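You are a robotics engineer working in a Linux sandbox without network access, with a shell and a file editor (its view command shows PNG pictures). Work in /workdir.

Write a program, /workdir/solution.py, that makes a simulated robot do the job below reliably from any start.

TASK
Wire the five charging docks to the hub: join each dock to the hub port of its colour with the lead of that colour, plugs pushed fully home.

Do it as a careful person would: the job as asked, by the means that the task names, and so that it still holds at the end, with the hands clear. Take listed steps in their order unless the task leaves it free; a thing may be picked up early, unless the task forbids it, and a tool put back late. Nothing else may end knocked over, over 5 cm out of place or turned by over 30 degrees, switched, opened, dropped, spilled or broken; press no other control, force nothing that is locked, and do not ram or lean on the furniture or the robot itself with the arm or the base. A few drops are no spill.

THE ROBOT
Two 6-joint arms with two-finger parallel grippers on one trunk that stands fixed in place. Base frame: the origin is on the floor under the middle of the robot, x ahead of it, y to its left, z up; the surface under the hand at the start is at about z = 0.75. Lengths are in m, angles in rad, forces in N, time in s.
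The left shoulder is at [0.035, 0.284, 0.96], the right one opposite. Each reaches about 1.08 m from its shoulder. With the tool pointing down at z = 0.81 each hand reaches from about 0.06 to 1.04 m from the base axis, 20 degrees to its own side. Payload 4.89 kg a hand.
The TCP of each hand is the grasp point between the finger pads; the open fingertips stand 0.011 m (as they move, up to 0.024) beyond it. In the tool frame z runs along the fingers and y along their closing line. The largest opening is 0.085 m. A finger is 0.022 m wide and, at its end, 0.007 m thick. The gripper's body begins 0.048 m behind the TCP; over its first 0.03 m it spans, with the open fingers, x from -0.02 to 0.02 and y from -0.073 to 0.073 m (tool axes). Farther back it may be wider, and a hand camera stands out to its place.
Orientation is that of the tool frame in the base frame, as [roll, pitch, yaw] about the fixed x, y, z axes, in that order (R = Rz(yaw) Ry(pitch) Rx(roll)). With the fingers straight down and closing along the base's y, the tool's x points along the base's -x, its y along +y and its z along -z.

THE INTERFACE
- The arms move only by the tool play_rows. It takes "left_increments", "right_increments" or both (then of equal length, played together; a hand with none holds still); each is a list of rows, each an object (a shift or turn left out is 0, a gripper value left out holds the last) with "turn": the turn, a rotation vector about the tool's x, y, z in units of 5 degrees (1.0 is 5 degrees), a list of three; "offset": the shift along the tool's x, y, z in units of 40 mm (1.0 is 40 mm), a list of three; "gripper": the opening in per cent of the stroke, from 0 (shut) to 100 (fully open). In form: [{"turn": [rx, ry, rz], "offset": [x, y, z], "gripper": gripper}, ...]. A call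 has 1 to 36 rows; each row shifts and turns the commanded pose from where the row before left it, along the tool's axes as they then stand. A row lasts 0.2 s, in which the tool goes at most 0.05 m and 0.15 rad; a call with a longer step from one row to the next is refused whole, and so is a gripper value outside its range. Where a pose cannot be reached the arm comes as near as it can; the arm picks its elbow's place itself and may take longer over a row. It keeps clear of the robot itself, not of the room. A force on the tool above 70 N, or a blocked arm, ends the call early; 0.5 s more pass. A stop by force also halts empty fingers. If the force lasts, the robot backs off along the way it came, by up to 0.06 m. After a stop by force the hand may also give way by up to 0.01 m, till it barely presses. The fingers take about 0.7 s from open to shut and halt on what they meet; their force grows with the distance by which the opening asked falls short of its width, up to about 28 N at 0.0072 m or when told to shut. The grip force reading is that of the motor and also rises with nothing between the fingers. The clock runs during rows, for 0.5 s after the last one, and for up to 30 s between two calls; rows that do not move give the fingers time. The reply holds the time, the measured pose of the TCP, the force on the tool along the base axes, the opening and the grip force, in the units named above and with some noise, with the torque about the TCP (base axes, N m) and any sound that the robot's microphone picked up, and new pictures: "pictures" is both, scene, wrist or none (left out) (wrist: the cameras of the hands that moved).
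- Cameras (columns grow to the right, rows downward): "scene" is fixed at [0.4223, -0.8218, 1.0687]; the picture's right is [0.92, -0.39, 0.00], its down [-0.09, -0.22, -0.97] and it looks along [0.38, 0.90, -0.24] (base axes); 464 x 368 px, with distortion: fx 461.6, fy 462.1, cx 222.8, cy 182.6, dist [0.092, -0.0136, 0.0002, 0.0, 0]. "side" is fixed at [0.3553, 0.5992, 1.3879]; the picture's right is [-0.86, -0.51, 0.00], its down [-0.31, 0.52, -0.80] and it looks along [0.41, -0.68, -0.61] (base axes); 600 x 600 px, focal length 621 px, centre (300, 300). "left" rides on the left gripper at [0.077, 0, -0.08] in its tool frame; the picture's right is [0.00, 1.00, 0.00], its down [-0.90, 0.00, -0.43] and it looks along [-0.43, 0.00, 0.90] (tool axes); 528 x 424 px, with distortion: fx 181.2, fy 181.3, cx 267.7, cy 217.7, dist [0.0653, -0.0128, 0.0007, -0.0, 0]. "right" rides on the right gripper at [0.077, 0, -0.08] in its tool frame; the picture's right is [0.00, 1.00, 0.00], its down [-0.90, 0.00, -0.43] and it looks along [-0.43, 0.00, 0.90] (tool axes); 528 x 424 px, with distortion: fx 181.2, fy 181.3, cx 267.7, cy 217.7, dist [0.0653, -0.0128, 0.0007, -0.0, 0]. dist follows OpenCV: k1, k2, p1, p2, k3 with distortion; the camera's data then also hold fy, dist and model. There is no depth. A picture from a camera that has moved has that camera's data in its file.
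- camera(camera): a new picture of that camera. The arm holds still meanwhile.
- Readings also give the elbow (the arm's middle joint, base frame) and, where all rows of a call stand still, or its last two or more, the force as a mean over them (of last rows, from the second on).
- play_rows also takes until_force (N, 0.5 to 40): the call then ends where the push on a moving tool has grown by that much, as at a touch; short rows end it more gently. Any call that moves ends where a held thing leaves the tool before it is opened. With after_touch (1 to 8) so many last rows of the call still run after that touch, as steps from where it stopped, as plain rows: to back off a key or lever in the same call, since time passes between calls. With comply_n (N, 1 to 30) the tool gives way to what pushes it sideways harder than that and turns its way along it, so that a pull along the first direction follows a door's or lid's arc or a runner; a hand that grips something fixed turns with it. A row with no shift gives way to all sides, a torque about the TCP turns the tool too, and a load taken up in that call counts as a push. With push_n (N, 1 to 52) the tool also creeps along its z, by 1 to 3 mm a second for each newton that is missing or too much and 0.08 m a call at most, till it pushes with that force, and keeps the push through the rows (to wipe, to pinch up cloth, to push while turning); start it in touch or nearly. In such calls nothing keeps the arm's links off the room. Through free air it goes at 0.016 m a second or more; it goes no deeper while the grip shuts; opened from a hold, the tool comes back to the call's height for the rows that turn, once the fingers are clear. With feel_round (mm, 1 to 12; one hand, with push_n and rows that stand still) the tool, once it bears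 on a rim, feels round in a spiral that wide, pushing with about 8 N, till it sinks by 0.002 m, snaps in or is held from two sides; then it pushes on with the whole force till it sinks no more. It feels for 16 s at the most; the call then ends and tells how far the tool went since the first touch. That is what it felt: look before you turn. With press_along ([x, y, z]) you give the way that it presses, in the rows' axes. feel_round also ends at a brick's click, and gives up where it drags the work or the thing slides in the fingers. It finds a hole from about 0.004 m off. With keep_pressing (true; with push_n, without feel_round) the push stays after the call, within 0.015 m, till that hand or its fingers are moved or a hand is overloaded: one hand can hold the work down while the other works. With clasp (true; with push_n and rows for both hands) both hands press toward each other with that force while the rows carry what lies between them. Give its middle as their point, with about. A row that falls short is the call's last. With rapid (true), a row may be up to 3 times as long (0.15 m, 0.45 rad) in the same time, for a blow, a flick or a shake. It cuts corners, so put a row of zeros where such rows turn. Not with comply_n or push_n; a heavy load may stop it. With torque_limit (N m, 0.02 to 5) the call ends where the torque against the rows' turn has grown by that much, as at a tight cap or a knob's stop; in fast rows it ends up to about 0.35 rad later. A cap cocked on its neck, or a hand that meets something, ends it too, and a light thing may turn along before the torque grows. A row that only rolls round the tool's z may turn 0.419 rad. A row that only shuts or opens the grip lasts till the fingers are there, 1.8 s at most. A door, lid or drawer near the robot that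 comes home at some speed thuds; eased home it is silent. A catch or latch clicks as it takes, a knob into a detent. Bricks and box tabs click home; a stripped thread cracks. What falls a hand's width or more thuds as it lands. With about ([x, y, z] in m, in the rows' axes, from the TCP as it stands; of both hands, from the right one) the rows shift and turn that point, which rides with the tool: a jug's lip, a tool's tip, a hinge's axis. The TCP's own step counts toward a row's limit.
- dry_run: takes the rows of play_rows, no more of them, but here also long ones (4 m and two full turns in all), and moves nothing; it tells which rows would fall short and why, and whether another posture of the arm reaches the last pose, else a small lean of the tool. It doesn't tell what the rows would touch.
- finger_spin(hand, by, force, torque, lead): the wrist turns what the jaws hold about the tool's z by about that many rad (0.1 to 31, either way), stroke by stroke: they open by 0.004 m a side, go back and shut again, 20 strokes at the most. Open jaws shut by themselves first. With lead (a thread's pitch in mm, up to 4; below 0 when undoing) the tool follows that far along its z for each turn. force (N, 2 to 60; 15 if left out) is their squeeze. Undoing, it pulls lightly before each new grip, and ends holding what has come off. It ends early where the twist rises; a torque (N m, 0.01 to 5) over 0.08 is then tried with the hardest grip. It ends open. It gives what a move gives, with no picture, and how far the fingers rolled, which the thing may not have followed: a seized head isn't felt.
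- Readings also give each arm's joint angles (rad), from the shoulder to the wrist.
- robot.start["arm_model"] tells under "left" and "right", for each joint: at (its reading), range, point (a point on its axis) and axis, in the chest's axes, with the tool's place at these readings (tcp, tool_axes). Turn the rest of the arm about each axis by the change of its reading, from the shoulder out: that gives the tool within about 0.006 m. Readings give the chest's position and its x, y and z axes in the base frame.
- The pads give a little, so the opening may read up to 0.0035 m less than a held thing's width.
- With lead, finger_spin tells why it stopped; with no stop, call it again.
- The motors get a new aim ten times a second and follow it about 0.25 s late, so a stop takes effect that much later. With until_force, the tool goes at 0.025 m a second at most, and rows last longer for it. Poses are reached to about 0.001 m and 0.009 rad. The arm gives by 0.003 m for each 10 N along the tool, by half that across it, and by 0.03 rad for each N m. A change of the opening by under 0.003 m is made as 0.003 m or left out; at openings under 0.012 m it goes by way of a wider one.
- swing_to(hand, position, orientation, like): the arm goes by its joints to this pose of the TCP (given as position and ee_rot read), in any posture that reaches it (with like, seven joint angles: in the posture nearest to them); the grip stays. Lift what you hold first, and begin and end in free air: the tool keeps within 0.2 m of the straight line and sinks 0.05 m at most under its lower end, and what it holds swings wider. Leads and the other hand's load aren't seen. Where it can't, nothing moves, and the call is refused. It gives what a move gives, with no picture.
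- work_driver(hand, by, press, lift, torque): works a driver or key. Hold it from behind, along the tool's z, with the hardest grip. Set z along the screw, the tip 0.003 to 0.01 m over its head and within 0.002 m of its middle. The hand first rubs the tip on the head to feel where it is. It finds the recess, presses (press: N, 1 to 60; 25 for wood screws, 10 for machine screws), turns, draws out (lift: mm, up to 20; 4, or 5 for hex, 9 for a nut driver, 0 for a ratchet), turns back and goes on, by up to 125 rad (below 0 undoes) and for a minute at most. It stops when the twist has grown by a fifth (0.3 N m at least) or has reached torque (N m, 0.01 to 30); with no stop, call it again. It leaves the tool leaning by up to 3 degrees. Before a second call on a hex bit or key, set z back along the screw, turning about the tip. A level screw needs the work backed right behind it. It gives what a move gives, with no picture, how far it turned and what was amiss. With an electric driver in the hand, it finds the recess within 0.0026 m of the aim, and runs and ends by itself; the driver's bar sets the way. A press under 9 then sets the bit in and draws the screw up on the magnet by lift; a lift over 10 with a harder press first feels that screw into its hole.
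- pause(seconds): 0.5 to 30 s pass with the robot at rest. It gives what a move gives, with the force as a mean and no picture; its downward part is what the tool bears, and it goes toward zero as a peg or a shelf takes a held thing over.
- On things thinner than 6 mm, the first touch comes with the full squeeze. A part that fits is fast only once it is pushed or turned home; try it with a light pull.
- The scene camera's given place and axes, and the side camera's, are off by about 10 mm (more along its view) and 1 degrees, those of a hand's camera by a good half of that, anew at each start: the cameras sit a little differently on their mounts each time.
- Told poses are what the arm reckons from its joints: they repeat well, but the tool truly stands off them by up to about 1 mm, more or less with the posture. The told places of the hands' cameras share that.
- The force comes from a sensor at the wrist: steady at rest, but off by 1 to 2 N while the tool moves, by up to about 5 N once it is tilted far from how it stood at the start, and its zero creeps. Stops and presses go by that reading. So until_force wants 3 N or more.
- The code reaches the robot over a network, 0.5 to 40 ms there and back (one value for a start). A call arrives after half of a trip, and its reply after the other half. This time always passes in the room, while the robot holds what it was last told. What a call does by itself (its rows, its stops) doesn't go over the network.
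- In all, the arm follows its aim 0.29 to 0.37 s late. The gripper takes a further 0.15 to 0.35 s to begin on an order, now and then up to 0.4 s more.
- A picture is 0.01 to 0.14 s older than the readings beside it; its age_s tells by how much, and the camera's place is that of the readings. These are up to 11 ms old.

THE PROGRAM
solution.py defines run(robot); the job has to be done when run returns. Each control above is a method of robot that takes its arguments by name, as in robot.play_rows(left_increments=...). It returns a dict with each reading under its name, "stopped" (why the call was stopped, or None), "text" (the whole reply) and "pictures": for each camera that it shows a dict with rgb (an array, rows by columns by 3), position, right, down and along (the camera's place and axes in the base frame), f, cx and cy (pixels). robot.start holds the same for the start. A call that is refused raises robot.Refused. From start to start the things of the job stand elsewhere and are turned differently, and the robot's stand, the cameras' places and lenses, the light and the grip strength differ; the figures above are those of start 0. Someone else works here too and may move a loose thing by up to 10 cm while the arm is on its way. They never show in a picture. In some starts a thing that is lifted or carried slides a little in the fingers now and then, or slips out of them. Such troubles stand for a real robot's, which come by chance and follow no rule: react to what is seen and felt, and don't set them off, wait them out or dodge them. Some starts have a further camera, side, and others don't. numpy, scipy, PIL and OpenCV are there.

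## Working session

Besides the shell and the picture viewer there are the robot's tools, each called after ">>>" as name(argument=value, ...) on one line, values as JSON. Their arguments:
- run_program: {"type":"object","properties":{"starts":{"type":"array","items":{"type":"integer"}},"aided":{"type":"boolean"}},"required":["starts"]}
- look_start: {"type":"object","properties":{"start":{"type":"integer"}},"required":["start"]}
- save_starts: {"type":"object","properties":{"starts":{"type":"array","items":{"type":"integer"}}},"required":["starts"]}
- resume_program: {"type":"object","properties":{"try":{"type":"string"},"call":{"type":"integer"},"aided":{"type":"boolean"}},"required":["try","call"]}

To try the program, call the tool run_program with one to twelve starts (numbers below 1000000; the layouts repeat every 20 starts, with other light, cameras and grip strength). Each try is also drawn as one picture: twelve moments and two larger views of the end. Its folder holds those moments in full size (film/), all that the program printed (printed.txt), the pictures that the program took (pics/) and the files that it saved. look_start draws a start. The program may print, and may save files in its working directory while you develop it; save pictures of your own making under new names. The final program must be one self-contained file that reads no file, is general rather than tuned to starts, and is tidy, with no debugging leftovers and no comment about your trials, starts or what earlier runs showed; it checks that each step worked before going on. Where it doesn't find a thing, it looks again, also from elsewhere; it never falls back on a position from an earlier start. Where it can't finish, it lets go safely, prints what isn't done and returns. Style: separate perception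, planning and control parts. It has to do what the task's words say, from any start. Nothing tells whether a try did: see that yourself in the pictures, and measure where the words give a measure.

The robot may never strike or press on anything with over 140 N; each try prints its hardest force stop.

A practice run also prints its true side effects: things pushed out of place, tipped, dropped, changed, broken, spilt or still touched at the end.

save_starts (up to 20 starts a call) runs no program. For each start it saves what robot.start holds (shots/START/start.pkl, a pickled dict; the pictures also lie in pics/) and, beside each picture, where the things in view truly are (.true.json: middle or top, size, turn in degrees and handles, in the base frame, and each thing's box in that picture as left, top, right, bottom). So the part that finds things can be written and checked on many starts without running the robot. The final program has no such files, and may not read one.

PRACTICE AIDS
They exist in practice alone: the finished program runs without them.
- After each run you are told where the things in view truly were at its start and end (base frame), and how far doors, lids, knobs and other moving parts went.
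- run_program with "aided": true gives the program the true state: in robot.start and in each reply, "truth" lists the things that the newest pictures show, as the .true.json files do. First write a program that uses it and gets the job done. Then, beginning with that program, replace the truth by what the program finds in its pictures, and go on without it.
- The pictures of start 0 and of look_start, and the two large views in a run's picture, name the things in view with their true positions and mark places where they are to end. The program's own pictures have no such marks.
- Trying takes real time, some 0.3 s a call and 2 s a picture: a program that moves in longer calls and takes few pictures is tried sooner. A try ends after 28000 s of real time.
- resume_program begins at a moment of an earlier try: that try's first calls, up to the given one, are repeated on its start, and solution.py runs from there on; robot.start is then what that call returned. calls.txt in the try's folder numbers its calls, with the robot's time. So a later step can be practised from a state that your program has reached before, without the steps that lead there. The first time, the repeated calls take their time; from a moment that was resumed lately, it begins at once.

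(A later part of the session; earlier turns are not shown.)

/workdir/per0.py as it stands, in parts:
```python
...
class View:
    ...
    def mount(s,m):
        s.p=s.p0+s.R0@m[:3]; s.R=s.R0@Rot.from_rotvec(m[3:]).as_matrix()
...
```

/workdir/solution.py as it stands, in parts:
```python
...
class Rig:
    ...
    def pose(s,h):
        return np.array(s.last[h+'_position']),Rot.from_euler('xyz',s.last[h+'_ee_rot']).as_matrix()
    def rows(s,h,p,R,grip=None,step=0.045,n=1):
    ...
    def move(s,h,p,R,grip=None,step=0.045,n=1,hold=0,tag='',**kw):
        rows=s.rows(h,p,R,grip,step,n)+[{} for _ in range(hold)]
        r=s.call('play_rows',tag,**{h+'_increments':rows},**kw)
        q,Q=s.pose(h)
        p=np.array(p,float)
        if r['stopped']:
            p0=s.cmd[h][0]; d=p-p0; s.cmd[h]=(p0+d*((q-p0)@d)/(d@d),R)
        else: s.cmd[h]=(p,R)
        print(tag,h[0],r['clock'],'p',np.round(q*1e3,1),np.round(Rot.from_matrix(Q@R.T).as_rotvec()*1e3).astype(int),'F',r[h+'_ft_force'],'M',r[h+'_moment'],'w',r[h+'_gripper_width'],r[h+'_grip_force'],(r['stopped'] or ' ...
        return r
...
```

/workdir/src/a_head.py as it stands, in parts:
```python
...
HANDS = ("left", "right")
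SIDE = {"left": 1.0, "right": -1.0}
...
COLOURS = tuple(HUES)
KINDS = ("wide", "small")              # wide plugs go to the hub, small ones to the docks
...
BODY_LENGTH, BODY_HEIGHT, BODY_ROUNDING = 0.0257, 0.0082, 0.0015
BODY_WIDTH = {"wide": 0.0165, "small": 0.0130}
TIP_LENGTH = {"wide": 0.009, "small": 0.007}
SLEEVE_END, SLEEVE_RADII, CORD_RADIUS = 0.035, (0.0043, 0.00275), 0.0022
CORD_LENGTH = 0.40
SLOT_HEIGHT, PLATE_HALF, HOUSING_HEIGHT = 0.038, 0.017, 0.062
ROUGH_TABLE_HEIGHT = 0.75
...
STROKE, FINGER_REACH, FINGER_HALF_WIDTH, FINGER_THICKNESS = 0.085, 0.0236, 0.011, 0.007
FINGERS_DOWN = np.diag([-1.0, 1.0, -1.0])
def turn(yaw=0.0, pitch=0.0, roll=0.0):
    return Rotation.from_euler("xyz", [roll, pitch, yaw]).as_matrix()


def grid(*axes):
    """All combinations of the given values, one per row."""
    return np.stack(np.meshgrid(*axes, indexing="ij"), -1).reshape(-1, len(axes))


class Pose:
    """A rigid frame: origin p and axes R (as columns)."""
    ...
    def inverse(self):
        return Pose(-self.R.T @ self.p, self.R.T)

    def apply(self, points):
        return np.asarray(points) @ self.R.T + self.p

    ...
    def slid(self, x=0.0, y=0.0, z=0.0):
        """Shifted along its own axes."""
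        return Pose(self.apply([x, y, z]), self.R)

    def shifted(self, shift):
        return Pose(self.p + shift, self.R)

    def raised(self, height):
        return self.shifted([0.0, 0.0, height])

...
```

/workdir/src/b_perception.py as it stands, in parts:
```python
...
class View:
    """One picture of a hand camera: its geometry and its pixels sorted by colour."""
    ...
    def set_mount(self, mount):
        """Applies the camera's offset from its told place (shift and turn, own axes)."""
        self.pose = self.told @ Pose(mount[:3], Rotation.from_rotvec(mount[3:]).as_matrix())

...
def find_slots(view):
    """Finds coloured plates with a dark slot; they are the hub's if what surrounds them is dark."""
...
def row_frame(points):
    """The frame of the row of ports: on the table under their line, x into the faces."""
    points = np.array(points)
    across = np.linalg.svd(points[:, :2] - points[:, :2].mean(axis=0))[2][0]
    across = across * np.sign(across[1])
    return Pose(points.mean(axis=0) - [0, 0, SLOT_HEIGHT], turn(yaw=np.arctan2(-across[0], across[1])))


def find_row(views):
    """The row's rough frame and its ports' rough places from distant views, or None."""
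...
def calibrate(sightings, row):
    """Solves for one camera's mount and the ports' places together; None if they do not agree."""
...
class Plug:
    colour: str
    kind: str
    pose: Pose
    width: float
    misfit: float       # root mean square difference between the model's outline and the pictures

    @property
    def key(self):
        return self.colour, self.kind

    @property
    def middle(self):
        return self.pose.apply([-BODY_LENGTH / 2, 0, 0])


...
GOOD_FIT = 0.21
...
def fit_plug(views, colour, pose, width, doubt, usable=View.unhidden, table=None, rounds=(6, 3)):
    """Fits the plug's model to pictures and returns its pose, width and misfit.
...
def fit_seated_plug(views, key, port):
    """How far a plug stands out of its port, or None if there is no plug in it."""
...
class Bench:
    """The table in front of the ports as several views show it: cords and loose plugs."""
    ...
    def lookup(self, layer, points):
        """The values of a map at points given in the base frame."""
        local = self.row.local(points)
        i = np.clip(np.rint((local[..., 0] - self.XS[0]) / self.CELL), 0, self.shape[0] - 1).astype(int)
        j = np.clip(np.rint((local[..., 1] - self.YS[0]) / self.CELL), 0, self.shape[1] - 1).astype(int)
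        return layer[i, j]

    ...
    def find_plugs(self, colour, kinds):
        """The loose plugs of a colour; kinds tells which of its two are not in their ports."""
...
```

```bash
cd /workdir/src; cat > c_planning.py <<'E'
# ======================================================================================
# Planning
# ======================================================================================

TILTS = np.radians([0, 5, 10, 15])     # leaning the fingers forward adds reach
GRIP_BACK = 0.015                      # the pads' middle lies this far behind the body's front
TABLE_GAP = 0.0007                     # between the fingertips and the table
CARRY_HEIGHT = 0.064                   # of a carried plug above the table
STAGE_BACK = 0.075                     # from the ports, where a held plug is looked at


def level(pose):
    return Pose(pose.p, turn(pose.yaw))


def tool_at(pose, tilt):
    """The tool's pose for gripping a level plug, the fingertips flush with its underside."""
    axes = turn(pitch=-tilt) @ FINGERS_DOWN
    fingertips = [-GRIP_BACK, 0, TABLE_GAP - BODY_HEIGHT / 2 + FINGER_HALF_WIDTH * np.sin(tilt)]
    return pose @ Pose(fingertips - axes[:, 2] * FINGER_REACH, axes)


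def on_table(pose, table):
    """A plug's level pose as it would lie on the table, unless it hangs well above it."""
    height = pose.apply([-GRIP_BACK, 0, 0])[2]
    height = table + BODY_HEIGHT / 2 if height < table + 0.012 else height - 0.003
    return Pose([*pose.p[:2], height], turn(pose.yaw))


class Reach:
    """What one arm can reach without stretching its elbow straight."""

    def __init__(self, start, hand):
        model = start["arm_model"][hand]
        points, axes = np.array(model["point"]), np.array(model["axis"])
        self.side = SIDE[hand]
        self.shoulder = np.array([*points[0, :2], points[1, 2]]) + start["chest position"]
        self.length = (np.linalg.norm(np.cross(points[3] - points[1], axes[1]))
                       + np.linalg.norm(np.cross(points[4] - points[3], axes[3])))
        self.sideways = abs((points[5] - points[0]) @ axes[1])
        self.wrist = abs((points[6] - points[5]) @ axes[5])
        self.tool = abs((model["tcp"] - points[5]) @ axes[6])

    def covers(self, tool, margin=0.018):
        wrist = tool.p - tool.R[:, 2] * self.tool - self.shoulder
        heading = np.arctan2(wrist[1], wrist[0]) + self.side * np.arcsin(
            min(1.0, self.sideways / np.hypot(*wrist[:2])))
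        outward, across = turn(heading).T[:2]
        link = np.cross(tool.R[:, 2], across)
        wrist = wrist - link / np.linalg.norm(link) * self.wrist
        return np.hypot(wrist @ outward, wrist[2]) < self.length - margin

    def nearest(self, tool):
        """The pose itself, or one drawn toward the arm's foot until it is in reach."""
        inward = (self.shoulder - tool.p) * [1, 1, 0]
        while not self.covers(tool):
            tool = tool.shifted(0.005 * inward / np.linalg.norm(inward))
        return tool


def tool_in_row(row, x, y, z, yaw=0.0, tilt=0.0, roll=0.0):
    return row @ Pose([x, y, z], turn(roll=roll) @ turn(yaw, -tilt) @ FINGERS_DOWN)


def calibration_poses(row, first, last):
    """Close looks at the ports between two places along the row, with the hand turned every way."""
    looks = ((0.0, 0.060, 0.085, 0.0, 0.35, 0.0), (0.1, 0.060, 0.090, 0.6, 0.10, 0.0),
             (0.15, 0.045, 0.075, 0.0, 0.0, 0.0), (0.2, 0.050, 0.080, 0.0, 0.55, 0.0),
             (0.3, 0.060, 0.090, -0.6, 0.10, 0.0), (0.4, 0.060, 0.100, 0.0, -0.25, 0.0),
             (0.5, 0.060, 0.095, 0.0, 0.20, 0.4), (0.6, 0.060, 0.095, 0.0, 0.20, -0.4),
             (0.7, 0.045, 0.075, 0.0, 0.0, 0.0), (0.8, 0.060, 0.090, 0.6, 0.30, 0.0),
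             (0.9, 0.060, 0.090, -0.6, 0.30, 0.0), (1.0, 0.045, 0.075, 0.0, 0.0, 0.0),
             (1.0, 0.050, 0.080, 0.0, 0.55, 0.0))
    return [tool_in_row(row, -back, first + share * (last - first), height, *angles)
            for share, back, height, *angles in looks]


def survey_poses(row, variant):
    """Three pairs of places from which both hands together see the table in front of the ports."""
    dx, dy = ((0.0, 0.0), (-0.04, 0.05), (0.01, -0.05))[variant % 3]
    looks = ((0.12, -0.37, -0.10, 0.09), (0.26, -0.24, -0.14, 0.21), (0.39, -0.09, -0.065, 0.0))
    return [{"left": tool_in_row(row, x + dx, left + dy, 0.16, tilt=tilt),
             "right": tool_in_row(row, x + dx, right + dy, 0.16, tilt=tilt)}
            for left, right, x, tilt in looks]


@dataclass
class Grasp:
    hand: str
    tilt: float
    entry: float            # the fingers come down this far ahead of the grip and slide to it
    opening: float          # of the fingers as they come down
    back_out: bool          # a cord over the plug's nose has to be left behind before lifting
    cost: float


@dataclass
class Job:
    plug: Plug
    grasp: Grasp
    spot: Pose = None       # where to lay the plug down again; without one it goes into its port


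class Planner:
    """Chooses the next job from the state of the bench."""

    def __init__(self, bench, plugs, ports, reach):
        self.bench, self.plugs, self.ports, self.reach = bench, plugs, ports, reach
        self.row = bench.row
        self.foreign = {colour: np.any([layer for other, layer in bench.cords.items() if other != colour], axis=0)
                        for colour in COLOURS}

    def _partner(self, plug):
        return next((other for other in self.plugs if other.colour == plug.colour and other is not plug), None)

    def _partner_port(self, plug):
        return self.ports[plug.colour, KINDS[1 - KINDS.index(plug.kind)]]

    def _clears_housings(self, tool, opening):
        outline = ((0.011, 0.008, FINGER_REACH), (0.011, 0.012, -0.008), (0.0195, 0.012, -0.016),
                   (0.0135, 0.030, -0.020), (0.020, 0.040, -0.040), (0.040, 0.040, -0.065))
        points = self.row.local(tool.apply([[sx * x, sy * (opening / 2 + y), z]
                                            for x, y, z in outline for sx in (-1, 1) for sy in (-1, 1)]))
        return bool(np.all((points[:, 0] < -0.002) | (points[:, 2] > HOUSING_HEIGHT)))

    def _in_the_way(self, plug, pose, entry, opening):
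        """The share of the fingers' footprint that cords take up."""
        half = opening / 2 + FINGER_THICKNESS
        local = grid(np.linspace(-1, 1, 12) * FINGER_HALF_WIDTH + entry - GRIP_BACK,
                     np.linspace(-half, half, 19), [0])
        points = pose.apply(local)
        own_reach = np.where(np.abs(local[:, 0] + 0.011) < 0.028, BODY_WIDTH[plug.kind] / 2 + 0.007, opening / 2)
        own = self.bench.lookup(self.bench.cords[plug.colour], points) & (np.abs(local[:, 1]) > own_reach)
        return float(np.mean(own | self.bench.lookup(self.foreign[plug.colour], points)))

    def grasp(self, plug, hand, tilt):
        """The cheapest way for this hand to get its fingers beside the plug, or None."""
        pose, width = on_table(plug.pose, self.row.p[2]), BODY_WIDTH[plug.kind]
        if abs(pose.yaw) > 2.6:
            return None
        entries = [(0.0, width + 0.009, 0.0), (0.0, width + 0.005, 0.3)]
        for entry in np.arange(0.006, 0.061, 0.006):
            for signed in (entry, -entry):
                beyond = signed > 0.038 or signed < -0.026
                entries.append((signed, 0.013 if beyond else width + 0.005, 1.0 + 25 * entry))
        nose = pose.apply(grid(np.arange(-0.006, 0.013, 0.002), [-0.006, 0, 0.006], [0]))
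        covered = bool(self.bench.lookup(self.foreign[plug.colour], nose).any())
        options = []
        for entry, opening, cost in entries:
            tools = [tool_at(pose.slid(x=x), tilt) for x in (0.0, entry)]
            if all(self.reach[hand].covers(tool.raised(height)) and self._clears_housings(tool, width + 0.009)
                   for tool in tools for height in (0.0, CARRY_HEIGHT)):
                taken = self._in_the_way(plug, pose, entry, opening)
                cost += (1.0 + 30 * taken) * (taken > 0) + 0.5 * covered + 2 * tilt
                options.append(Grasp(hand, tilt, entry, opening, covered or entry < 0, cost))
        return min(options, key=lambda option: option.cost, default=None)

    def _carriers(self, key):
        """The hands and tilts that can push a plug into this port."""
        port = self.ports[key]
        poses = port.slid(x=0.005), port.slid(x=-0.012, z=CARRY_HEIGHT - SLOT_HEIGHT)
        return [(hand, tilt) for tilt in TILTS for hand in HANDS
                if all(self.reach[hand].covers(tool_at(pose, tilt)) for pose in poses)]

    def free_spot(self, plug, hand, tilt):
        """A clear place where this hand can lay the plug and one that reaches its port can take it."""
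        port, partner = self.ports[plug.key], self._partner(plug)
        anchor = self._partner_port(plug).p if partner is None else partner.pose.p
        room = ndimage.distance_transform_edt(~self.foreign[plug.colour]) * Bench.CELL
        footprint = grid(np.arange(-0.03, 0.011, 0.008), [-0.012, 0, 0.012], [0])
        carriers = self._carriers(plug.key)
        spots = []
        for x, y, yaw in grid(np.arange(-0.19, -0.045, 0.015), np.arange(-0.45, 0.45, 0.012), [-0.35, 0, 0.35]):
            spot = self.row @ Pose([x, y, BODY_HEIGHT / 2], turn(yaw))
            span = np.linalg.norm(spot.p - anchor)
            if span < 0.06 or (partner is None and span > 0.8 * CORD_LENGTH):
                continue
            clearance = self.bench.lookup(room, spot.apply(footprint)).min()
            way = np.linalg.norm(spot.p - plug.pose.p) + np.linalg.norm(spot.p - port.p)
            lean = np.clip(self.row.local(spot.p)[1] - self.row.local(anchor)[1], -0.3, 0.3)
            spots.append((way + 12 * max(0.0, 0.025 - clearance) + 0.08 * abs(yaw - lean), spot))
        for _, spot in sorted(spots, key=lambda pair: pair[0]):
            above = spot.raised(CARRY_HEIGHT)
            if self.reach[hand].covers(tool_at(above, tilt)) and any(
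                    self.reach[taker].covers(tool_at(above, lean), margin=0.05) for taker, lean in carriers):
                return spot
        return None

    def _order_cost(self, plug):
        """Prefers to finish a lead, not to cross its two ends, and not to lay it over loose plugs."""
        partner = self._partner(plug)
        if partner is None:
            return -1.5
        here, there, goal, far = (self.row.local(pose.p)[1] for pose in (
            plug.pose, partner.pose, self.ports[plug.key], self._partner_port(plug)))
        crosses = (goal - there) * (goal - far) < 0.02 * abs(goal - far)
        half = abs(goal - far) / 2
        depth = np.sqrt(max(2 * (CORD_LENGTH / np.pi) ** 2 - half ** 2, 0.0))
        angles = np.linspace(0, np.pi, 40)
        arc = np.column_stack([-SLEEVE_END - depth * np.sin(angles), (goal + far) / 2 + half * np.cos(angles)])
        gaps = [np.linalg.norm(arc - self.row.local(other.middle)[:2], axis=1).min()
                for other in self.plugs if other.colour != plug.colour]
        return 3.0 * crosses + 0.7 * sum(np.exp(-(gap / 0.03) ** 2) for gap in gaps) + abs(goal - here)

    def choose(self, setbacks):
        """The best job, or None; setbacks counts the failed attempts for each plug."""
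        options = []
        for plug in self.plugs:
            carriers = self._carriers(plug.key)
            for hand in HANDS:
                for tilt in TILTS:
                    grasp = self.grasp(plug, hand, tilt)
                    if grasp is not None:
                        direct = (hand, tilt) in carriers
                        cost = self._order_cost(plug) + grasp.cost + 1.5 * setbacks[plug.key]
                        options.append((cost + (0.0 if direct else 0.9), direct, plug, grasp))
        for _, direct, plug, grasp in sorted(options, key=lambda option: option[0]):
            if direct:
                return Job(plug, grasp)
            if not any(other[1] and other[2] is plug and other[3].cost < grasp.cost + 2 for other in options):
                spot = self.free_spot(plug, grasp.hand, grasp.tilt)
                if spot is not None:
                    return Job(plug, grasp, spot)
        return None


E
cat > d_control.py <<'E'
# ======================================================================================
# Control
# ======================================================================================

class Setback(Exception):
    """A step did not work; the bench has to be looked at again."""


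class Arms:
    """Moves the hands to poses and keeps track of what they were last told."""

    MAX_ROWS, MAX_TURN = 36, 0.14

    def __init__(self, robot):
        self.robot, self.reply = robot, robot.start
        self.aim = {hand: self.pose(hand) for hand in HANDS}
        self.mount = {hand: np.zeros(6) for hand in HANDS}

    def pose(self, hand):
        return Pose(self.reply[hand + "_position"], turn(*self.reply[hand + "_ee_rot"][::-1]))

    def force(self, hand):
        return np.array(self.reply[hand + "_ft_force"])

    def opening(self, hand):
        return self.reply[hand + "_gripper_width"]

    def heard(self, *sounds):
        return any(sound in str(self.reply.get("heard", "")) for sound in sounds)

    def view(self, hand):
        pictures = self.reply.get("pictures") or {}
        if hand not in pictures:
            pictures = self.robot.camera(camera=hand)["pictures"]
        return View(pictures[hand], self.mount[hand])

    def _rows(self, hand, target, count, opening):
        """Rows along the straight way to a target, each taking up what rounding left of the last."""
        rows = []
        for left in range(count, 0, -1):
            rest = self.aim[hand].inverse() @ target
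            offset = np.round(rest.p / left / 0.04, 3)
            spin = np.round(np.degrees(Rotation.from_matrix(rest.R).as_rotvec()) / left / 5, 3)
            self.aim[hand] = self.aim[hand] @ Pose(
                offset * 0.04, Rotation.from_rotvec(np.radians(spin * 5)).as_matrix())
            rows.append({"offset": offset.tolist(), "turn": spin.tolist()})
        if opening is not None:
            rows[0]["gripper"] = float(np.clip(100 * opening / STROKE, 0, 100))
        return rows

    def move(self, targets, step=0.04, opening=None, guard=None, look=False):
        """Moves one or both hands in a straight line; False if the robot stopped on the way."""
        count = 1
        for hand, target in targets.items():
            rest = self.aim[hand].inverse() @ target
            count = max(count, int(np.ceil(np.linalg.norm(rest.p) / step)),
                        int(np.ceil(Rotation.from_matrix(rest.R).magnitude() / self.MAX_TURN)))
        rows = {hand: self._rows(hand, target, count, opening) + [{}] * look for hand, target in targets.items()}
        for first in range(0, count + look, self.MAX_ROWS):
            call = {hand + "_increments": rows[hand][first:first + self.MAX_ROWS] for hand in rows}
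            if guard is not None and first < count:
                call["until_force"] = guard
            last = first + self.MAX_ROWS >= count + look
            self.reply = self.robot.play_rows(**call, pictures="wrist" if look and last else "none")
            if self.reply["stopped"]:
                self.aim.update({hand: self.pose(hand) for hand in targets})
                return False
        return True

    def place(self, hand, target, tolerance=0.002, **options):
        """A move through free air that is corrected until the readings show the hand there."""
        for _ in range(3):
            if not self.move({hand: target}, **options):
                return False
            error = np.linalg.norm(self.pose(hand).p - target.p)
            if error < tolerance:
                break
            self.aim[hand] = Pose(self.pose(hand).p, self.aim[hand].R)
        return error < 0.002

    def grip(self, hand, opening, look=False):
        rows = [{"gripper": float(np.clip(100 * opening / STROKE, 0, 100))}, {}]
        self.reply = self.robot.play_rows(**{hand + "_increments": rows}, pictures="wrist" if look else "none")

    def relax(self, hand):
        """Takes the load off a hand that presses on something."""
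        self.move({hand: self.pose(hand)}, step=0.004)


class Wiring:
    """The whole job, step by step."""

    MAX_ROUNDS = 45
    SEARCH = ((0, 0), (0, 0), (0, 1), (0, -1), (1, 0), (-1, 0), (0, 2), (0, -2))

    def __init__(self, robot):
        self.arms = Arms(robot)
        self.reach = {hand: Reach(robot.start, hand) for hand in HANDS}
        self.row = None
        self.ports = {}                     # by hand, as that hand's own camera measured them
        self.table = {}
        self.seated = set()
        self.setbacks = {(colour, kind): 0 for colour in COLOURS for kind in KINDS}

    # ---- looking ---------------------------------------------------------------------

    def park(self, hand):
        foot = self.reach[hand].shoulder
        self.arms.move({hand: Pose([foot[0] + 0.56, foot[1], ROUGH_TABLE_HEIGHT + 0.18], FINGERS_DOWN)})

    def free_the_way(self, hand):
        self.park(HANDS[1 - HANDS.index(hand)])

    def look_from(self, poses):
        self.arms.move({hand: self.reach[hand].nearest(pose) for hand, pose in poses.items()},
                       opening=STROKE, look=True)
        return [self.arms.view(hand) for hand in poses]

    def find_rough_row(self):
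        """Looks ahead from farther and farther out until the row of ports shows."""
        views = []
        for ahead in (0.72, 0.80, 0.62):
            for shift in (-0.1, 0.1):
                views += self.look_from({hand: Pose([ahead, 0.24 * SIDE[hand] + shift, ROUGH_TABLE_HEIGHT + 0.15],
                                                    turn(pitch=-0.5) @ FINGERS_DOWN) for hand in HANDS})
            found = find_row(views)
            if found is not None:
                return found
        raise Setback("the row of ports was not found")

    def find_ports(self):
        """Calibrates both hand cameras on the ports and notes where all ten are."""
        row, points = self.find_rough_row()
        sightings, measured = {hand: [] for hand in HANDS}, {}
        for extra in (0.0, 0.07, 0.14):
            for hand in HANDS:
                self.free_the_way(hand)
                middle = row.local([row.p[0], 0, 0])[1]
                end = SIDE[hand] * (np.max(SIDE[hand] * row.local(points)[:, 1]) + extra)
                for pose in calibration_poses(row.slid(x=-extra / 7), middle, end):
                    sightings[hand] += find_slots(self.look_from({hand: pose})[0])
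                result = calibrate(sightings[hand], row)
                if result is not None and len(result[1]) >= 3:
                    self.arms.mount[hand], measured[hand] = result
            if len(measured) == 2 and len({**measured["left"], **measured["right"]}) == len(self.setbacks):
                break
        else:
            raise Setback("not all ports were found")
        self.row = row_frame(list({**measured["left"], **measured["right"]}.values()))
        for hand, other in (HANDS, HANDS[::-1]):
            self.ports[hand] = {key: Pose(point, self.row.R)
                                for key, point in {**measured[other], **measured[hand]}.items()}
            self.table[hand] = row_frame(list(measured[hand].values())).p[2]

    def survey(self, variant):
        return Bench([view for poses in survey_poses(self.row, variant) for view in self.look_from(poses)], self.row)

    # ---- picking up ------------------------------------------------------------------

    def locate(self, hand, plug, guess, between_fingers):
        """The plug's pose on the table from the newest picture of this hand."""
        lying = plug.pose.apply([-GRIP_BACK, 0, 0])[2] < self.table[hand] + 0.012
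        pose, _, misfit = fit_plug(
            [self.arms.view(hand)], plug.colour, guess, BODY_WIDTH[plug.kind],
            (0.01, 0.01, 0.003, 0.03, 0.06, 0.3, 1e-5), View.in_frame if between_fingers else View.unhidden,
            table=self.table[hand] if lying else None)
        if misfit > GOOD_FIT + 0.04:
            raise Setback("the plug is not where it was seen")
        return pose

    def pick(self, plug, grasp):
        """Grips a plug and returns its pose in the tool's frame."""
        arms, hand, width = self.arms, grasp.hand, BODY_WIDTH[plug.kind]

        def tool(pose, entry=0.0):
            return tool_at(on_table(pose, self.table[hand]).slid(x=entry), grasp.tilt)

        self.free_the_way(hand)
        arms.place(hand, tool(plug.pose).raised(CARRY_HEIGHT), opening=grasp.opening, look=True)
        pose = self.locate(hand, plug, plug.pose, False)
        if np.linalg.norm(pose.p - plug.pose.p) > 0.006:
            raise Setback("the plug has been moved")
        arms.place(hand, tool(pose, grasp.entry).raised(0.05), tolerance=0.001)
        arms.move({hand: tool(pose, grasp.entry).raised(0.012)}, step=0.005, guard=6)
        arms.move({hand: tool(pose, grasp.entry)}, step=0.0015, guard=4, look=not grasp.entry)
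        short = arms.pose(hand).p[2] - tool(pose).p[2]
        if short > 0.005:
            raise Setback("something is in the fingers' way")
        lift = short + 0.0004 if arms.reply["stopped"] else 0.0
        if grasp.entry:
            arms.grip(hand, width + 0.008)
            if not arms.move({hand: tool(pose).raised(lift)}, step=0.004, guard=6, look=True):
                raise Setback("the fingers met something on the way to the plug")
        for _ in range(2):
            pose = self.locate(hand, plug, pose, True)
            off = arms.pose(hand).inverse() @ tool(pose).raised(lift)
            if np.linalg.norm(off.p[:2]) < 0.0015 and abs(off.yaw) < 0.12:
                break
            arms.move({hand: tool(pose).raised(lift)}, step=0.003, guard=6, look=True)
        arms.grip(hand, 0.0, look=True)
        if abs(arms.opening(hand) - width) > 0.0013:
            raise Setback("the fingers did not close on the plug alone")
        gripped = arms.pose(hand) @ tool_at(Pose([0, 0, 0]), grasp.tilt).inverse()
        return arms.pose(hand).inverse() @ self.locate(hand, plug, gripped, True)

    def carry(self, hand, target, look=False):
        if not self.arms.move({hand: target}, step=0.012, guard=6, look=look):
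            raise Setback("the plug slipped out" if self.arms.opening(hand) < 0.01 else "the lead is caught")

    def check_hold(self, hand, plug, held):
        """The plug's pose in the fingers as the newest picture shows it, given the one before."""
        if abs(self.arms.opening(hand) - BODY_WIDTH[plug.kind]) > 0.0013:
            raise Setback("the plug slipped out")
        tool, views = self.arms.pose(hand), [self.arms.view(hand)]
        pose, _, misfit = fit_plug(views, plug.colour, tool @ held, BODY_WIDTH[plug.kind],
                                   (0.003, 0.001, 0.0005, 0.01, 0.05, 0.01, 1e-5), View.in_frame)
        return tool.inverse() @ pose

    # ---- putting down and plugging in ------------------------------------------------

    def lay_down(self, hand, plug, tilt, spot):
        target = tool_at(on_table(spot, self.table[hand]), tilt)
        self.carry(hand, target.raised(CARRY_HEIGHT - BODY_HEIGHT / 2))
        self.arms.move({hand: target.raised(0.012)}, step=0.005, guard=6)
        self.arms.move({hand: target.raised(0.0005)}, step=0.002, guard=4)
        self.let_go(hand, plug.kind)

    def let_go(self, hand, kind):
        """Opens the fingers a little and lifts them clear."""
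        self.arms.grip(hand, BODY_WIDTH[kind] + 0.007)
        tool = self.arms.aim[hand]
        self.arms.move({hand: tool.shifted(-0.02 * tool.R[:, 2])}, step=0.01)
        self.arms.move({hand: self.arms.aim[hand].raised(self.table[hand] + 0.11 - self.arms.aim[hand].p[2])})

    def push(self, hand, port, held, tip, limit):
        """Pushes a held plug toward its port; returns whether it snapped in and how far it stands out."""
        arms, ahead = self.arms, port.R[:, 0]
        idle, start = arms.force(hand), arms.aim[hand]

        def gap():
            return -port.local(arms.pose(hand).apply(held.p))[0]

        travel, snapped = max(gap() - tip, 0.0) + 0.002, False
        while True:
            before = gap()
            travel += 0.0015
            moved = arms.move({hand: start.shifted(ahead * travel)}, step=0.002)
            force = (idle - arms.force(hand)) @ ahead
            snapped = snapped or arms.heard("snap", "click")
            stalled = before - gap() < 0.0004
            if snapped and stalled and force > 16:
                break
            at_mouth = gap() > tip - 0.0025
            if not moved or gap() < -0.003 or force > (limit if at_mouth else 46):
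                break
        return snapped, gap()

    def plug_in(self, hand, plug, tilt, held):
        """Brings a held plug to its port and pushes it home, trying again beside a miss."""
        arms, port, tip = self.arms, self.ports[hand][plug.key], TIP_LENGTH[plug.kind]
        nominal = tool_at(Pose([0, 0, 0]), tilt)
        stage = tool_at(port.slid(x=-STAGE_BACK, z=CARRY_HEIGHT - SLOT_HEIGHT), tilt)
        self.carry(hand, stage, look=True)
        held = self.check_hold(hand, plug, held)
        for attempt, offset in enumerate(self.SEARCH):
            pitch = (nominal @ held).pitch
            axes = port.R @ turn(pitch=-pitch if abs(pitch) > 0.04 else 0.0) @ nominal.R
            point = port.apply([-0.005, *(0.0017 * np.array(offset))])
            ready = Pose(point - axes @ held.apply([tip, 0, 0]), axes)
            if attempt == 0:
                self.carry(hand, ready.raised(CARRY_HEIGHT - SLOT_HEIGHT))
            if not arms.place(hand, ready, tolerance=0.0006, step=0.005, guard=6):
                raise Setback("the way to the port is not free")
            snapped, gap = self.push(hand, port, held, tip, 20 + 2 * attempt)
            if snapped or gap < tip - 0.003:
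                arms.relax(hand)
                self.let_go(hand, plug.kind)
                return
            arms.move({hand: ready}, step=0.004)
            camera = arms.pose(hand).local(arms.view(hand).pose.p)
            sight = held.apply([tip, 0, 0]) - camera
            error = np.clip(tip - 0.0007 - gap, -0.004, 0.004)
            held = held.shifted(-sight * error / (arms.pose(hand).R @ sight @ port.R[:, 0]))
        raise Setback("the plug does not go into its port")

    def seat_gap(self, hand, key):
        """Looks at a port from close by: how far its plug stands out, or None if it has none."""
        port = self.ports[hand][key]
        views = [self.look_from({hand: tool_in_row(port, -0.035, 0.0, 0.062, tilt=0.3)})[0]]
        return fit_seated_plug(views, key, port)

    def do(self, job):
        plug, grasp, arms = job.plug, job.grasp, self.arms
        hand = grasp.hand
        held = self.pick(plug, grasp)
        if grasp.back_out:
            self.carry(hand, arms.aim[hand].raised(0.002).shifted(-0.025 * level(plug.pose).R[:, 0]))
        rise = self.table[hand] + CARRY_HEIGHT - arms.aim[hand].apply(held.p)[2]
        self.carry(hand, arms.aim[hand].raised(rise))
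        if job.spot is not None:
            self.lay_down(hand, plug, grasp.tilt, job.spot)
            return
        self.plug_in(hand, plug, grasp.tilt, held)
        if self.seat_gap(hand, plug.key) is None:
            raise Setback("the plug did not stay in its port")
        self.seated.add(plug.key)

    def recover(self, hand, kind):
        """Lowers whatever the hand holds to the table, lets go and lifts the hand clear."""
        arms = self.arms
        arms.relax(hand)
        if arms.reply[hand + "_grip_force"] > 5 and arms.opening(hand) > 0.003:
            tool = arms.aim[hand]
            tool = tool.shifted(self.row.R[:, 0] * min(0.0, -0.07 - self.row.local(tool.p)[0]))
            arms.move({hand: tool}, step=0.005, guard=6)
            tool = arms.aim[hand]
            arms.move({hand: tool.raised(self.table[hand] + FINGER_REACH + 0.003 - tool.p[2])}, step=0.003, guard=4)
        self.let_go(hand, kind)

    # ---- the whole job ---------------------------------------------------------------

    def work(self):
        self.find_ports()
        blind = 0
        for _ in range(self.MAX_ROUNDS):
            if len(self.seated) == len(self.setbacks):
                return
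            bench = self.survey(blind)
            plugs = []
            for colour in COLOURS:
                kinds = [kind for kind in KINDS if (colour, kind) not in self.seated]
                if kinds:
                    plugs += [plug for plug in bench.find_plugs(colour, kinds) if plug.kind in kinds]
            job = Planner(bench, plugs, self.ports["right"], self.reach).choose(self.setbacks)
            if job is None:
                blind += 1
                if blind > 3:
                    return
                continue
            blind = 0
            try:
                self.do(job)
            except Setback as setback:
                print(f"{job.plug.kind} {job.plug.colour} plug: {setback}")
                self.setbacks[job.plug.key] += 1
                self.recover(job.grasp.hand, job.plug.kind)


def run(robot):
    wiring = Wiring(robot)
    try:
        wiring.work()
    except Setback as setback:
        print(setback)
    for hand in HANDS:
        wiring.park(hand)
    missing = [f"{kind} {colour}" for colour, kind in wiring.setbacks if (colour, kind) not in wiring.seated]
    print("Not done, plugs not home: " + ", ".join(missing) if missing else "Done: all ten plugs are home.")
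E
cat > z_dev.py <<'E'


# ---- development wrapper (not part of the final program) ----
import pickle, time, functools, traceback, builtins
np.set_printoptions(precision=1, suppress=True, linewidth=200)
_LOG = open("log.txt", "w"); _T = {}; _N = [0]; _clock = [0.0]
def dbg(*a):
    builtins.print("[%d %.0f]" % (_N[0], _clock[0]), *a, file=_LOG, flush=True)
def print(*a):
    dbg("PRINT", *a); builtins.print(*a)
def _pp(p): return "(%.1f %.1f %.1f | y%.1f p%.1f r%.1f)" % (*(p.p * 1e3), *np.degrees([p.yaw, p.pitch, p.roll]))
def _tr(key):
    t = _T.get("%s %s plug" % (key[1], key[0]))
    if not t: return "T?"
    y = np.radians(t["yaw"] + 90); c = np.array(t["centre"]) + np.array([np.cos(y), np.sin(y), 0]) * (0.013 if key[1] == "wide" else 0.014)
    return "T(%.0f %.0f %.0f | y%.0f t%.0f h%.0f)" % (*(c * 1e3), t["yaw"] + 90, t["tilt"], 1e3 * np.diff(t["foot_top_z"])[0])
class _Spy:
    def __init__(s, robot):
        s.r = robot; s.start = robot.start; s.Refused = robot.Refused; s.f = open("calls.pkl", "wb"); s._save("start", {}, robot.start)
    def _save(s, name, kw, rep):
        for t in rep.get("truth", []) or []: _T[t["name"]] = t
        d = dict(rep); d["pictures"] = {k: {**v, "rgb": cv2.imencode(".png", v["rgb"], [16, 1])[1]} for k, v in (rep.get("pictures") or {}).items()}
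        pickle.dump((name, kw, d), s.f); s.f.flush()
    def __getattr__(s, name):
        def call(**kw):
            rep = getattr(s.r, name)(**kw); _N[0] += 1; _clock[0] = rep.get("clock", _clock[0]); s._save(name, kw, rep)
            if rep.get("stopped"): dbg("STOP", rep["stopped"][:110], [rep.get(h + "_ft_force") for h in HANDS])
            if rep.get("heard"): dbg("HEARD", rep["heard"])
            return rep
        return call
def _wrap(cls, name, after=None, before=None):
    f = getattr(cls, name) if cls else globals()[name]
    @functools.wraps(f)
    def g(*a, **k):
        if before: before(*a, **k)
        r = f(*a, **k)
        if after: after(r, *a, **k)
        return r
    setattr(cls, name, g) if cls else globals().__setitem__(name, g)
_fit = [0]
_wrap(None, "fit_plug", lambda r, *a, **k: _fit.__setitem__(0, r[2]))
_wrap(None, "calibrate", lambda r, S, row: dbg("calib", len(S), None if r is None else (r[0] * 1e3, len(r[1]), np.mean(list(r[1].values()), 0)[[0, 2]] * 1e3)))
_wrap(Bench, "find_plugs", lambda r, b, c, kinds: [dbg("   see", p.kind, p.colour, _pp(p.pose), "w%.1f f%.2f" % (p.width * 1e3, p.misfit), _tr(p.key)) for p in r] + [dbg("MISSING", c, kinds, len(r), [_tr((c, k)) for k in kinds]) for _ in range(len(r) < len(kinds))])
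_wrap(Wiring, "do", before=lambda s, j: dbg("JOB", j.plug.kind, j.plug.colour, _pp(j.plug.pose), j.grasp.hand, "tilt%.0f entry%.0f open%.0f back%d cost%.1f" % (np.degrees(j.grasp.tilt), j.grasp.entry * 1e3, j.grasp.opening * 1e3, j.grasp.back_out, j.grasp.cost), "->", _pp(j.spot) if j.spot is not None else "port"))
_wrap(Wiring, "locate", lambda r, s, h, p, *a: dbg("  locate", _pp(r), "f%.2f" % _fit[0], _tr(p.key), "w%.1f" % (1e3 * s.arms.opening(h))))
_wrap(Wiring, "check_hold", lambda r, s, h, p, held, *a: dbg("  hold", _pp(s.arms.pose(h) @ r), "was", _pp(s.arms.pose(h) @ held), "f%.2f" % _fit[0], _tr(p.key)))
_F = []
_wrap(Arms, "move", lambda r, s, t, **k: _F.append((s.pose(list(t)[0]).p[0] * 1e3, s.force(list(t)[0]), s.heard("snap"))))
_wrap(Wiring, "push", lambda r, s, h, *a: dbg("  push", r[0], "gap%.1f" % (r[1] * 1e3), " ".join("%.1f:%.0f%s" % (x, -f[0], "*" * n) for x, f, n in _F), "lat", _F[-1][1][1:]), lambda *a: _F.clear())
_wrap(None, "fit_seated_plug", lambda r, v, key, port: dbg("  seat", key, None if r is None else round(r * 1e3, 1), "f%.2f" % _fit[0], _tr(key)))
_run = run
def run(robot):
    t = time.time()
    try: _run(_Spy(robot))
    except Exception: dbg(traceback.format_exc()); raise
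    dbg("real", round(time.time() - t), "cpu", round(time.process_time()))
E
cd ..; cat > build.sh <<'E'
#!/bin/bash
cd /workdir; cat src/a_head.py src/b_perception.py src/c_planning.py src/d_control.py > core.py
cp core.py solution.py; [ "$1" = final ] || cat src/z_dev.py >> solution.py
python3 -m py_compile solution.py
E
chmod +x build.sh; ./build.sh; cat > t4.py <<'E'
from core import *
import pickle,time
np.set_printoptions(precision=1,suppress=True,linewidth=160)
st=pickle.load(open('shots/0/start.pkl','rb'))
R={h:Reach(st,h) for h in HANDS}; print(vars(R['left']))
for y in (0.095,-0.005,-0.045,-0.085,-0.125): print(y,[[R[h].covers(tool_at(Pose([0.905,y,0.788]),t)) for t in TILTS] for h in HANDS])
L=pickle.load(open(f'runs/003_start0/log.pkl','rb'))
V={h:[View(r['pictures'][h]) for t,r in L if t.startswith(h)] for h in HANDS}
row=Pose([0.9,-0.05,0.75]); P={}
for h in HANDS:
    m,p=calibrate([x for v in V[h] for x in find_slots(v)],row); P.update({k:Pose(q) for k,q in p.items()}); [v.set_mount(m) for v in V[h]]
t=time.time(); b=Bench([V[h][i] for h in HANDS for i in (0,2,11)],row); print(time.time()-t)
pl=[p for c in COLOURS for p in b.find_plugs(c,KINDS)]; print(time.time()-t)
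for p in pl: print(p.key,p.pose.p*1e3,np.degrees([p.pose.yaw,p.pose.pitch,p.pose.roll]),p.width,p.misfit)
j=Planner(b,pl,P,R).choose({k:0 for k in P}); print(j,time.time()-t)
E
python3 t4.py
```

```text
{'side': 1.0, 'shoulder': array([0.1, 0.4, 1. ]), 'length': np.float64(0.8170719692094701), 'sideways': np.float64(0.13398774999999996), 'wrist': np.float64(0.09995699999999995), 'tool': np.float64(0.24204482)}
0.095 [[np.True_, np.True_, np.True_, np.True_], [np.False_, np.False_, np.False_, np.False_]]
-0.005 [[np.False_, np.False_, np.True_, np.True_], [np.False_, np.False_, np.True_, np.True_]]
-0.045 [[np.False_, np.False_, np.False_, np.True_], [np.False_, np.True_, np.True_, np.True_]]
-0.085 [[np.False_, np.False_, np.False_, np.False_], [np.True_, np.True_, np.True_, np.True_]]
-0.125 [[np.False_, np.False_, np.False_, np.False_], [np.True_, np.True_, np.True_, np.True_]]
0.6601450443267822
4.024789571762085
('red', 'wide') [798.7  52.5 752.8] [1.2 0.2 1.1] 0.017157757433534496 0.0794847420672117
('red', 'small') [797.1 122.4 753.6] [ 1.2  0.1 11.2] 0.013546421529579987 0.09410786392112913
('orange', 'wide') [846.3  -5.8 753. ] [3.8 0.1 0.5] 0.016916774140522426 0.0822918387445907
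('orange', 'small') [843.1 -74.3 753.3] [ 0.2 -0.1 -7.2] 0.013260491619614683 0.09369546998310382
('yellow', 'wide') [ 852.9 -198.3  752.9] [-15.9   0.4  -4.5] 0.01674657913501243 0.09102923855939318
('yellow', 'small') [ 866.5 -129.2  753.5] [-10.   -0.8  -4.6] 0.013728944153157823 0.11700600455923374
('green', 'wide') [ 749.5 -260.7  754.4] [ 41.2  -5.3 -14. ] 0.01586394047217842 0.13427355666935564
('green', 'small') [ 794.3 -315.4  753.7] [39.1 -0.9 -3.4] 0.01281149298404589 0.058792811683468234
('blue', 'wide') [733.9 227.4 754.3] [-13.5  -1.4  -0.5] 0.016646265752758335 0.09213564010190584
('blue', 'small') [749.6 295.6 753.9] [-13.3  -0.5   7.8] 0.013202038954332312 0.09271394733190211
Job(plug=Plug(colour='green', kind='wide', pose=<core.Pose object at 0x7f5d8de6d5b0>, width=np.float64(0.01586394047217842), misfit=0.13427355666935564), grasp=Grasp(hand='right', tilt=np.float64(0.0), entry=0.0, opening=0.025500000000000002, back_out=False, cost=np.float64(0.0)), spot=None) 4.495492458343506
```

```bash
cd /workdir; ls . src runs; ./build.sh; wc -l solution.py
```

```text
.:
__pycache__
base.py
build.sh
core.py
mont.py
per0.py
pics
runs
shots
solution.py
src
start0
t1.py
t2.py
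t3.py
t4.py
v

runs:
002_start0
003_start0
003_start13
003_start2
003_start8
004_start0
005_start0

src:
a_head.py
b_perception.py
c_planning.py
d_control.py
z_dev.py
1142 solution.py
```

>>> run_program(starts=[0,1], aided=true)

```text
start 0: the program ran to its end; ended at 1509 s after 760 calls; force stops 1, the hardest at 92 N; side effects: none; picture: runs/006_start0/film.png
truly, at the start (base frame, m): blue charging lead middle [0.61, 0.292, 0.752]; wide blue plug middle [0.721, 0.231, 0.754], turned -103.0 degrees; small blue plug middle [0.736, 0.299, 0.754], turned -103.0 degrees; red charging lead middle [0.663, 0.085, 0.752]; wide red plug middle [0.786, 0.053, 0.754], turned -89.0 degrees; small red plug middle [0.783, 0.122, 0.754], turned -89.0 degrees; orange charging lead middle [0.71, -0.045, 0.753]; wide orange plug middle [0.833, -0.006, 0.754], turned -86.0 degrees; small orange plug middle [0.829, -0.074, 0.754], turned -90.0 degrees; yellow charging lead middle [0.729, -0.128, 0.753]; wide yellow plug middle [0.84, -0.194, 0.754], turned -105.0 degrees; small yellow plug middle [0.852, -0.126, 0.754], turned -100.0 degrees; green charging lead middle [0.667, -0.372, 0.752]; wide green plug middle [0.741, -0.268, 0.754], turned -51.0 degrees; small green plug middle [0.784, -0.324, 0.754], turned -51.0 degrees; docked smartwatch middle [0.948, -0.355, 0.814], turned -90.0 degrees
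truly, at the end (base frame, m): blue charging lead middle [0.808, -0.018, 0.777]; wide blue plug middle [0.887, -0.086, 0.788], turned -87.0 degrees; small blue plug middle [0.886, 0.095, 0.787], turned -90.0 degrees; red charging lead middle [0.8, 0.116, 0.768]; wide red plug middle [0.887, -0.045, 0.788], turned -91.0 degrees; small red plug middle [0.886, 0.274, 0.788], turned -89.0 degrees; orange charging lead middle [0.799, -0.202, 0.764]; wide orange plug middle [0.887, -0.125, 0.788], turned -90.0 degrees; small orange plug middle [0.882, -0.353, 0.783], turned -95.0 degrees; yellow charging lead middle [0.829, 0.001, 0.784]; wide yellow plug middle [0.748, -0.129, 0.758], turned 114.0 degrees; small yellow plug middle [0.884, 0.181, 0.788], turned -78.0 degrees; green charging lead middle [0.815, -0.154, 0.778]; wide green plug middle [0.887, -0.166, 0.788], turned -89.0 degrees; small green plug middle [0.885, -0.264, 0.788], turned -92.0 degrees; docked smartwatch middle [0.948, -0.355, 0.814], turned -90.0 degrees
small orange plug: the plug did not stay in its port
wide orange plug: the fingers met something on the way to the plug
wide orange plug: the fingers met something on the way to the plug
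small orange plug: the plug is not where it was seen
wide orange plug: the fingers met something on the way to the plug
wide orange plug: the fingers met something on the way to the plug
small orange plug: the plug is not where it was seen
small orange plug: the plug is not where it was seen
small orange plug: the plug is not where it was seen
wide orange plug: the fingers met something on the way to the plug
small orange plug: the plug is not where it was seen
wide orange plug: the fingers met something on the way to the plug
small orange plug: the plug is not where it was seen
wide orange plug: the fingers met something on the way to the plug
small orange plug: the plug is not where it was seen
small orange plug: the plug is not where it was seen
wide orange plug: the fingers met something on the way to the plug
wide orange plug: the fingers met something on the way to the plug
wide orange plug: the fingers met something on the way to the plug
wide orange plug: the fingers met something on the way to the plug
wide orange plug: the fingers met something on the way to the plug
wide orange plug: the lead is caught
small orange plug: the plug is not where it was seen
wide orange plug: the lead is caught
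wide orange plug: the lead is caught
wide orange plug: something is in the fingers' way
wide orange plug: something is in the fingers' way
wide orange plug: the lead is caught
wide orange plug: the fingers did not close on the plug alone
small orange plug: the plug is not where it was seen
Not done, plugs not home: small orange

start 1: the program ran to its end; ended at 1251 s after 666 calls; force stops 1, the hardest at 82 N; side effects: none; picture: runs/006_start1/film.png
truly, at the start (base frame, m): blue charging lead middle [0.72, 0.289, 0.752]; wide blue plug middle [0.843, 0.256, 0.754], turned -89.0 degrees; small blue plug middle [0.84, 0.326, 0.754], turned -89.0 degrees; red charging lead middle [0.597, -0.007, 0.751]; wide red plug middle [0.715, -0.053, 0.754], turned -96.0 degrees; small red plug middle [0.721, 0.017, 0.754], turned -96.0 degrees; orange charging lead middle [0.715, -0.081, 0.754]; wide orange plug middle [0.828, -0.028, 0.754], turned -81.0 degrees; small orange plug middle [0.838, -0.097, 0.754], turned -81.0 degrees; yellow charging lead middle [0.638, -0.183, 0.752]; wide yellow plug middle [0.765, -0.174, 0.754], turned -70.0 degrees; small yellow plug middle [0.739, -0.108, 0.754], turned -70.0 degrees; green charging lead middle [0.592, -0.381, 0.751]; wide green plug middle [0.672, -0.282, 0.754], turned -55.0 degrees; small green plug middle [0.711, -0.34, 0.754], turned -55.0 degrees
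truly, at the end (base frame, m): blue charging lead middle [0.751, 0.105, 0.758]; wide blue plug middle [0.833, 0.092, 0.758], turned -107.0 degrees; small blue plug middle [0.882, 0.096, 0.783], turned -92.0 degrees; red charging lead middle [0.739, 0.022, 0.76]; wide red plug middle [0.887, -0.045, 0.788], turned -90.0 degrees; small red plug middle [0.783, 0.177, 0.754], turned -49.0 degrees; orange charging lead middle [0.811, -0.089, 0.779]; wide orange plug middle [0.884, -0.123, 0.788], turned -97.0 degrees; small orange plug middle [0.81, -0.243, 0.757], turned -132.0 degrees; yellow charging lead middle [0.777, 0.074, 0.768]; wide yellow plug middle [0.887, -0.005, 0.788], turned -90.0 degrees; small yellow plug middle [0.886, 0.185, 0.788], turned -90.0 degrees; green charging lead middle [0.774, -0.189, 0.765]; wide green plug middle [0.887, -0.165, 0.788], turned -91.0 degrees; small green plug middle [0.886, -0.265, 0.788], turned -92.0 degrees; docked smartwatch middle [0.948, -0.355, 0.814], turned -90.0 degrees
wide yellow plug: the lead is caught
wide blue plug: something is in the fingers' way
wide blue plug: the fingers did not close on the plug alone
wide blue plug: the fingers did not close on the plug alone
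wide blue plug: the fingers did not close on the plug alone
wide blue plug: the fingers did not close on the plug alone
wide blue plug: the fingers did not close on the plug alone
wide blue plug: the fingers did not close on the plug alone
wide blue plug: the fingers did not close on the plug alone
wide blue plug: the fingers did not close on the plug alone
wide blue plug: the fingers did not close on the plug alone
wide blue plug: the fingers did not close on the plug alone
wide blue plug: the fingers did not close on the plug alone
wide blue plug: the fingers did not close on the plug alone
wide blue plug: something is in the fingers' way
wide blue plug: something is in the fingers' way
wide blue plug: something is in the fingers' way
wide blue plug: something is in the fingers' way
wide blue plug: something is in the fingers' way
wide blue plug: something is in the fingers' way
wide blue plug: the plug is not where it was seen
Not done, plugs not home: wide blue
```

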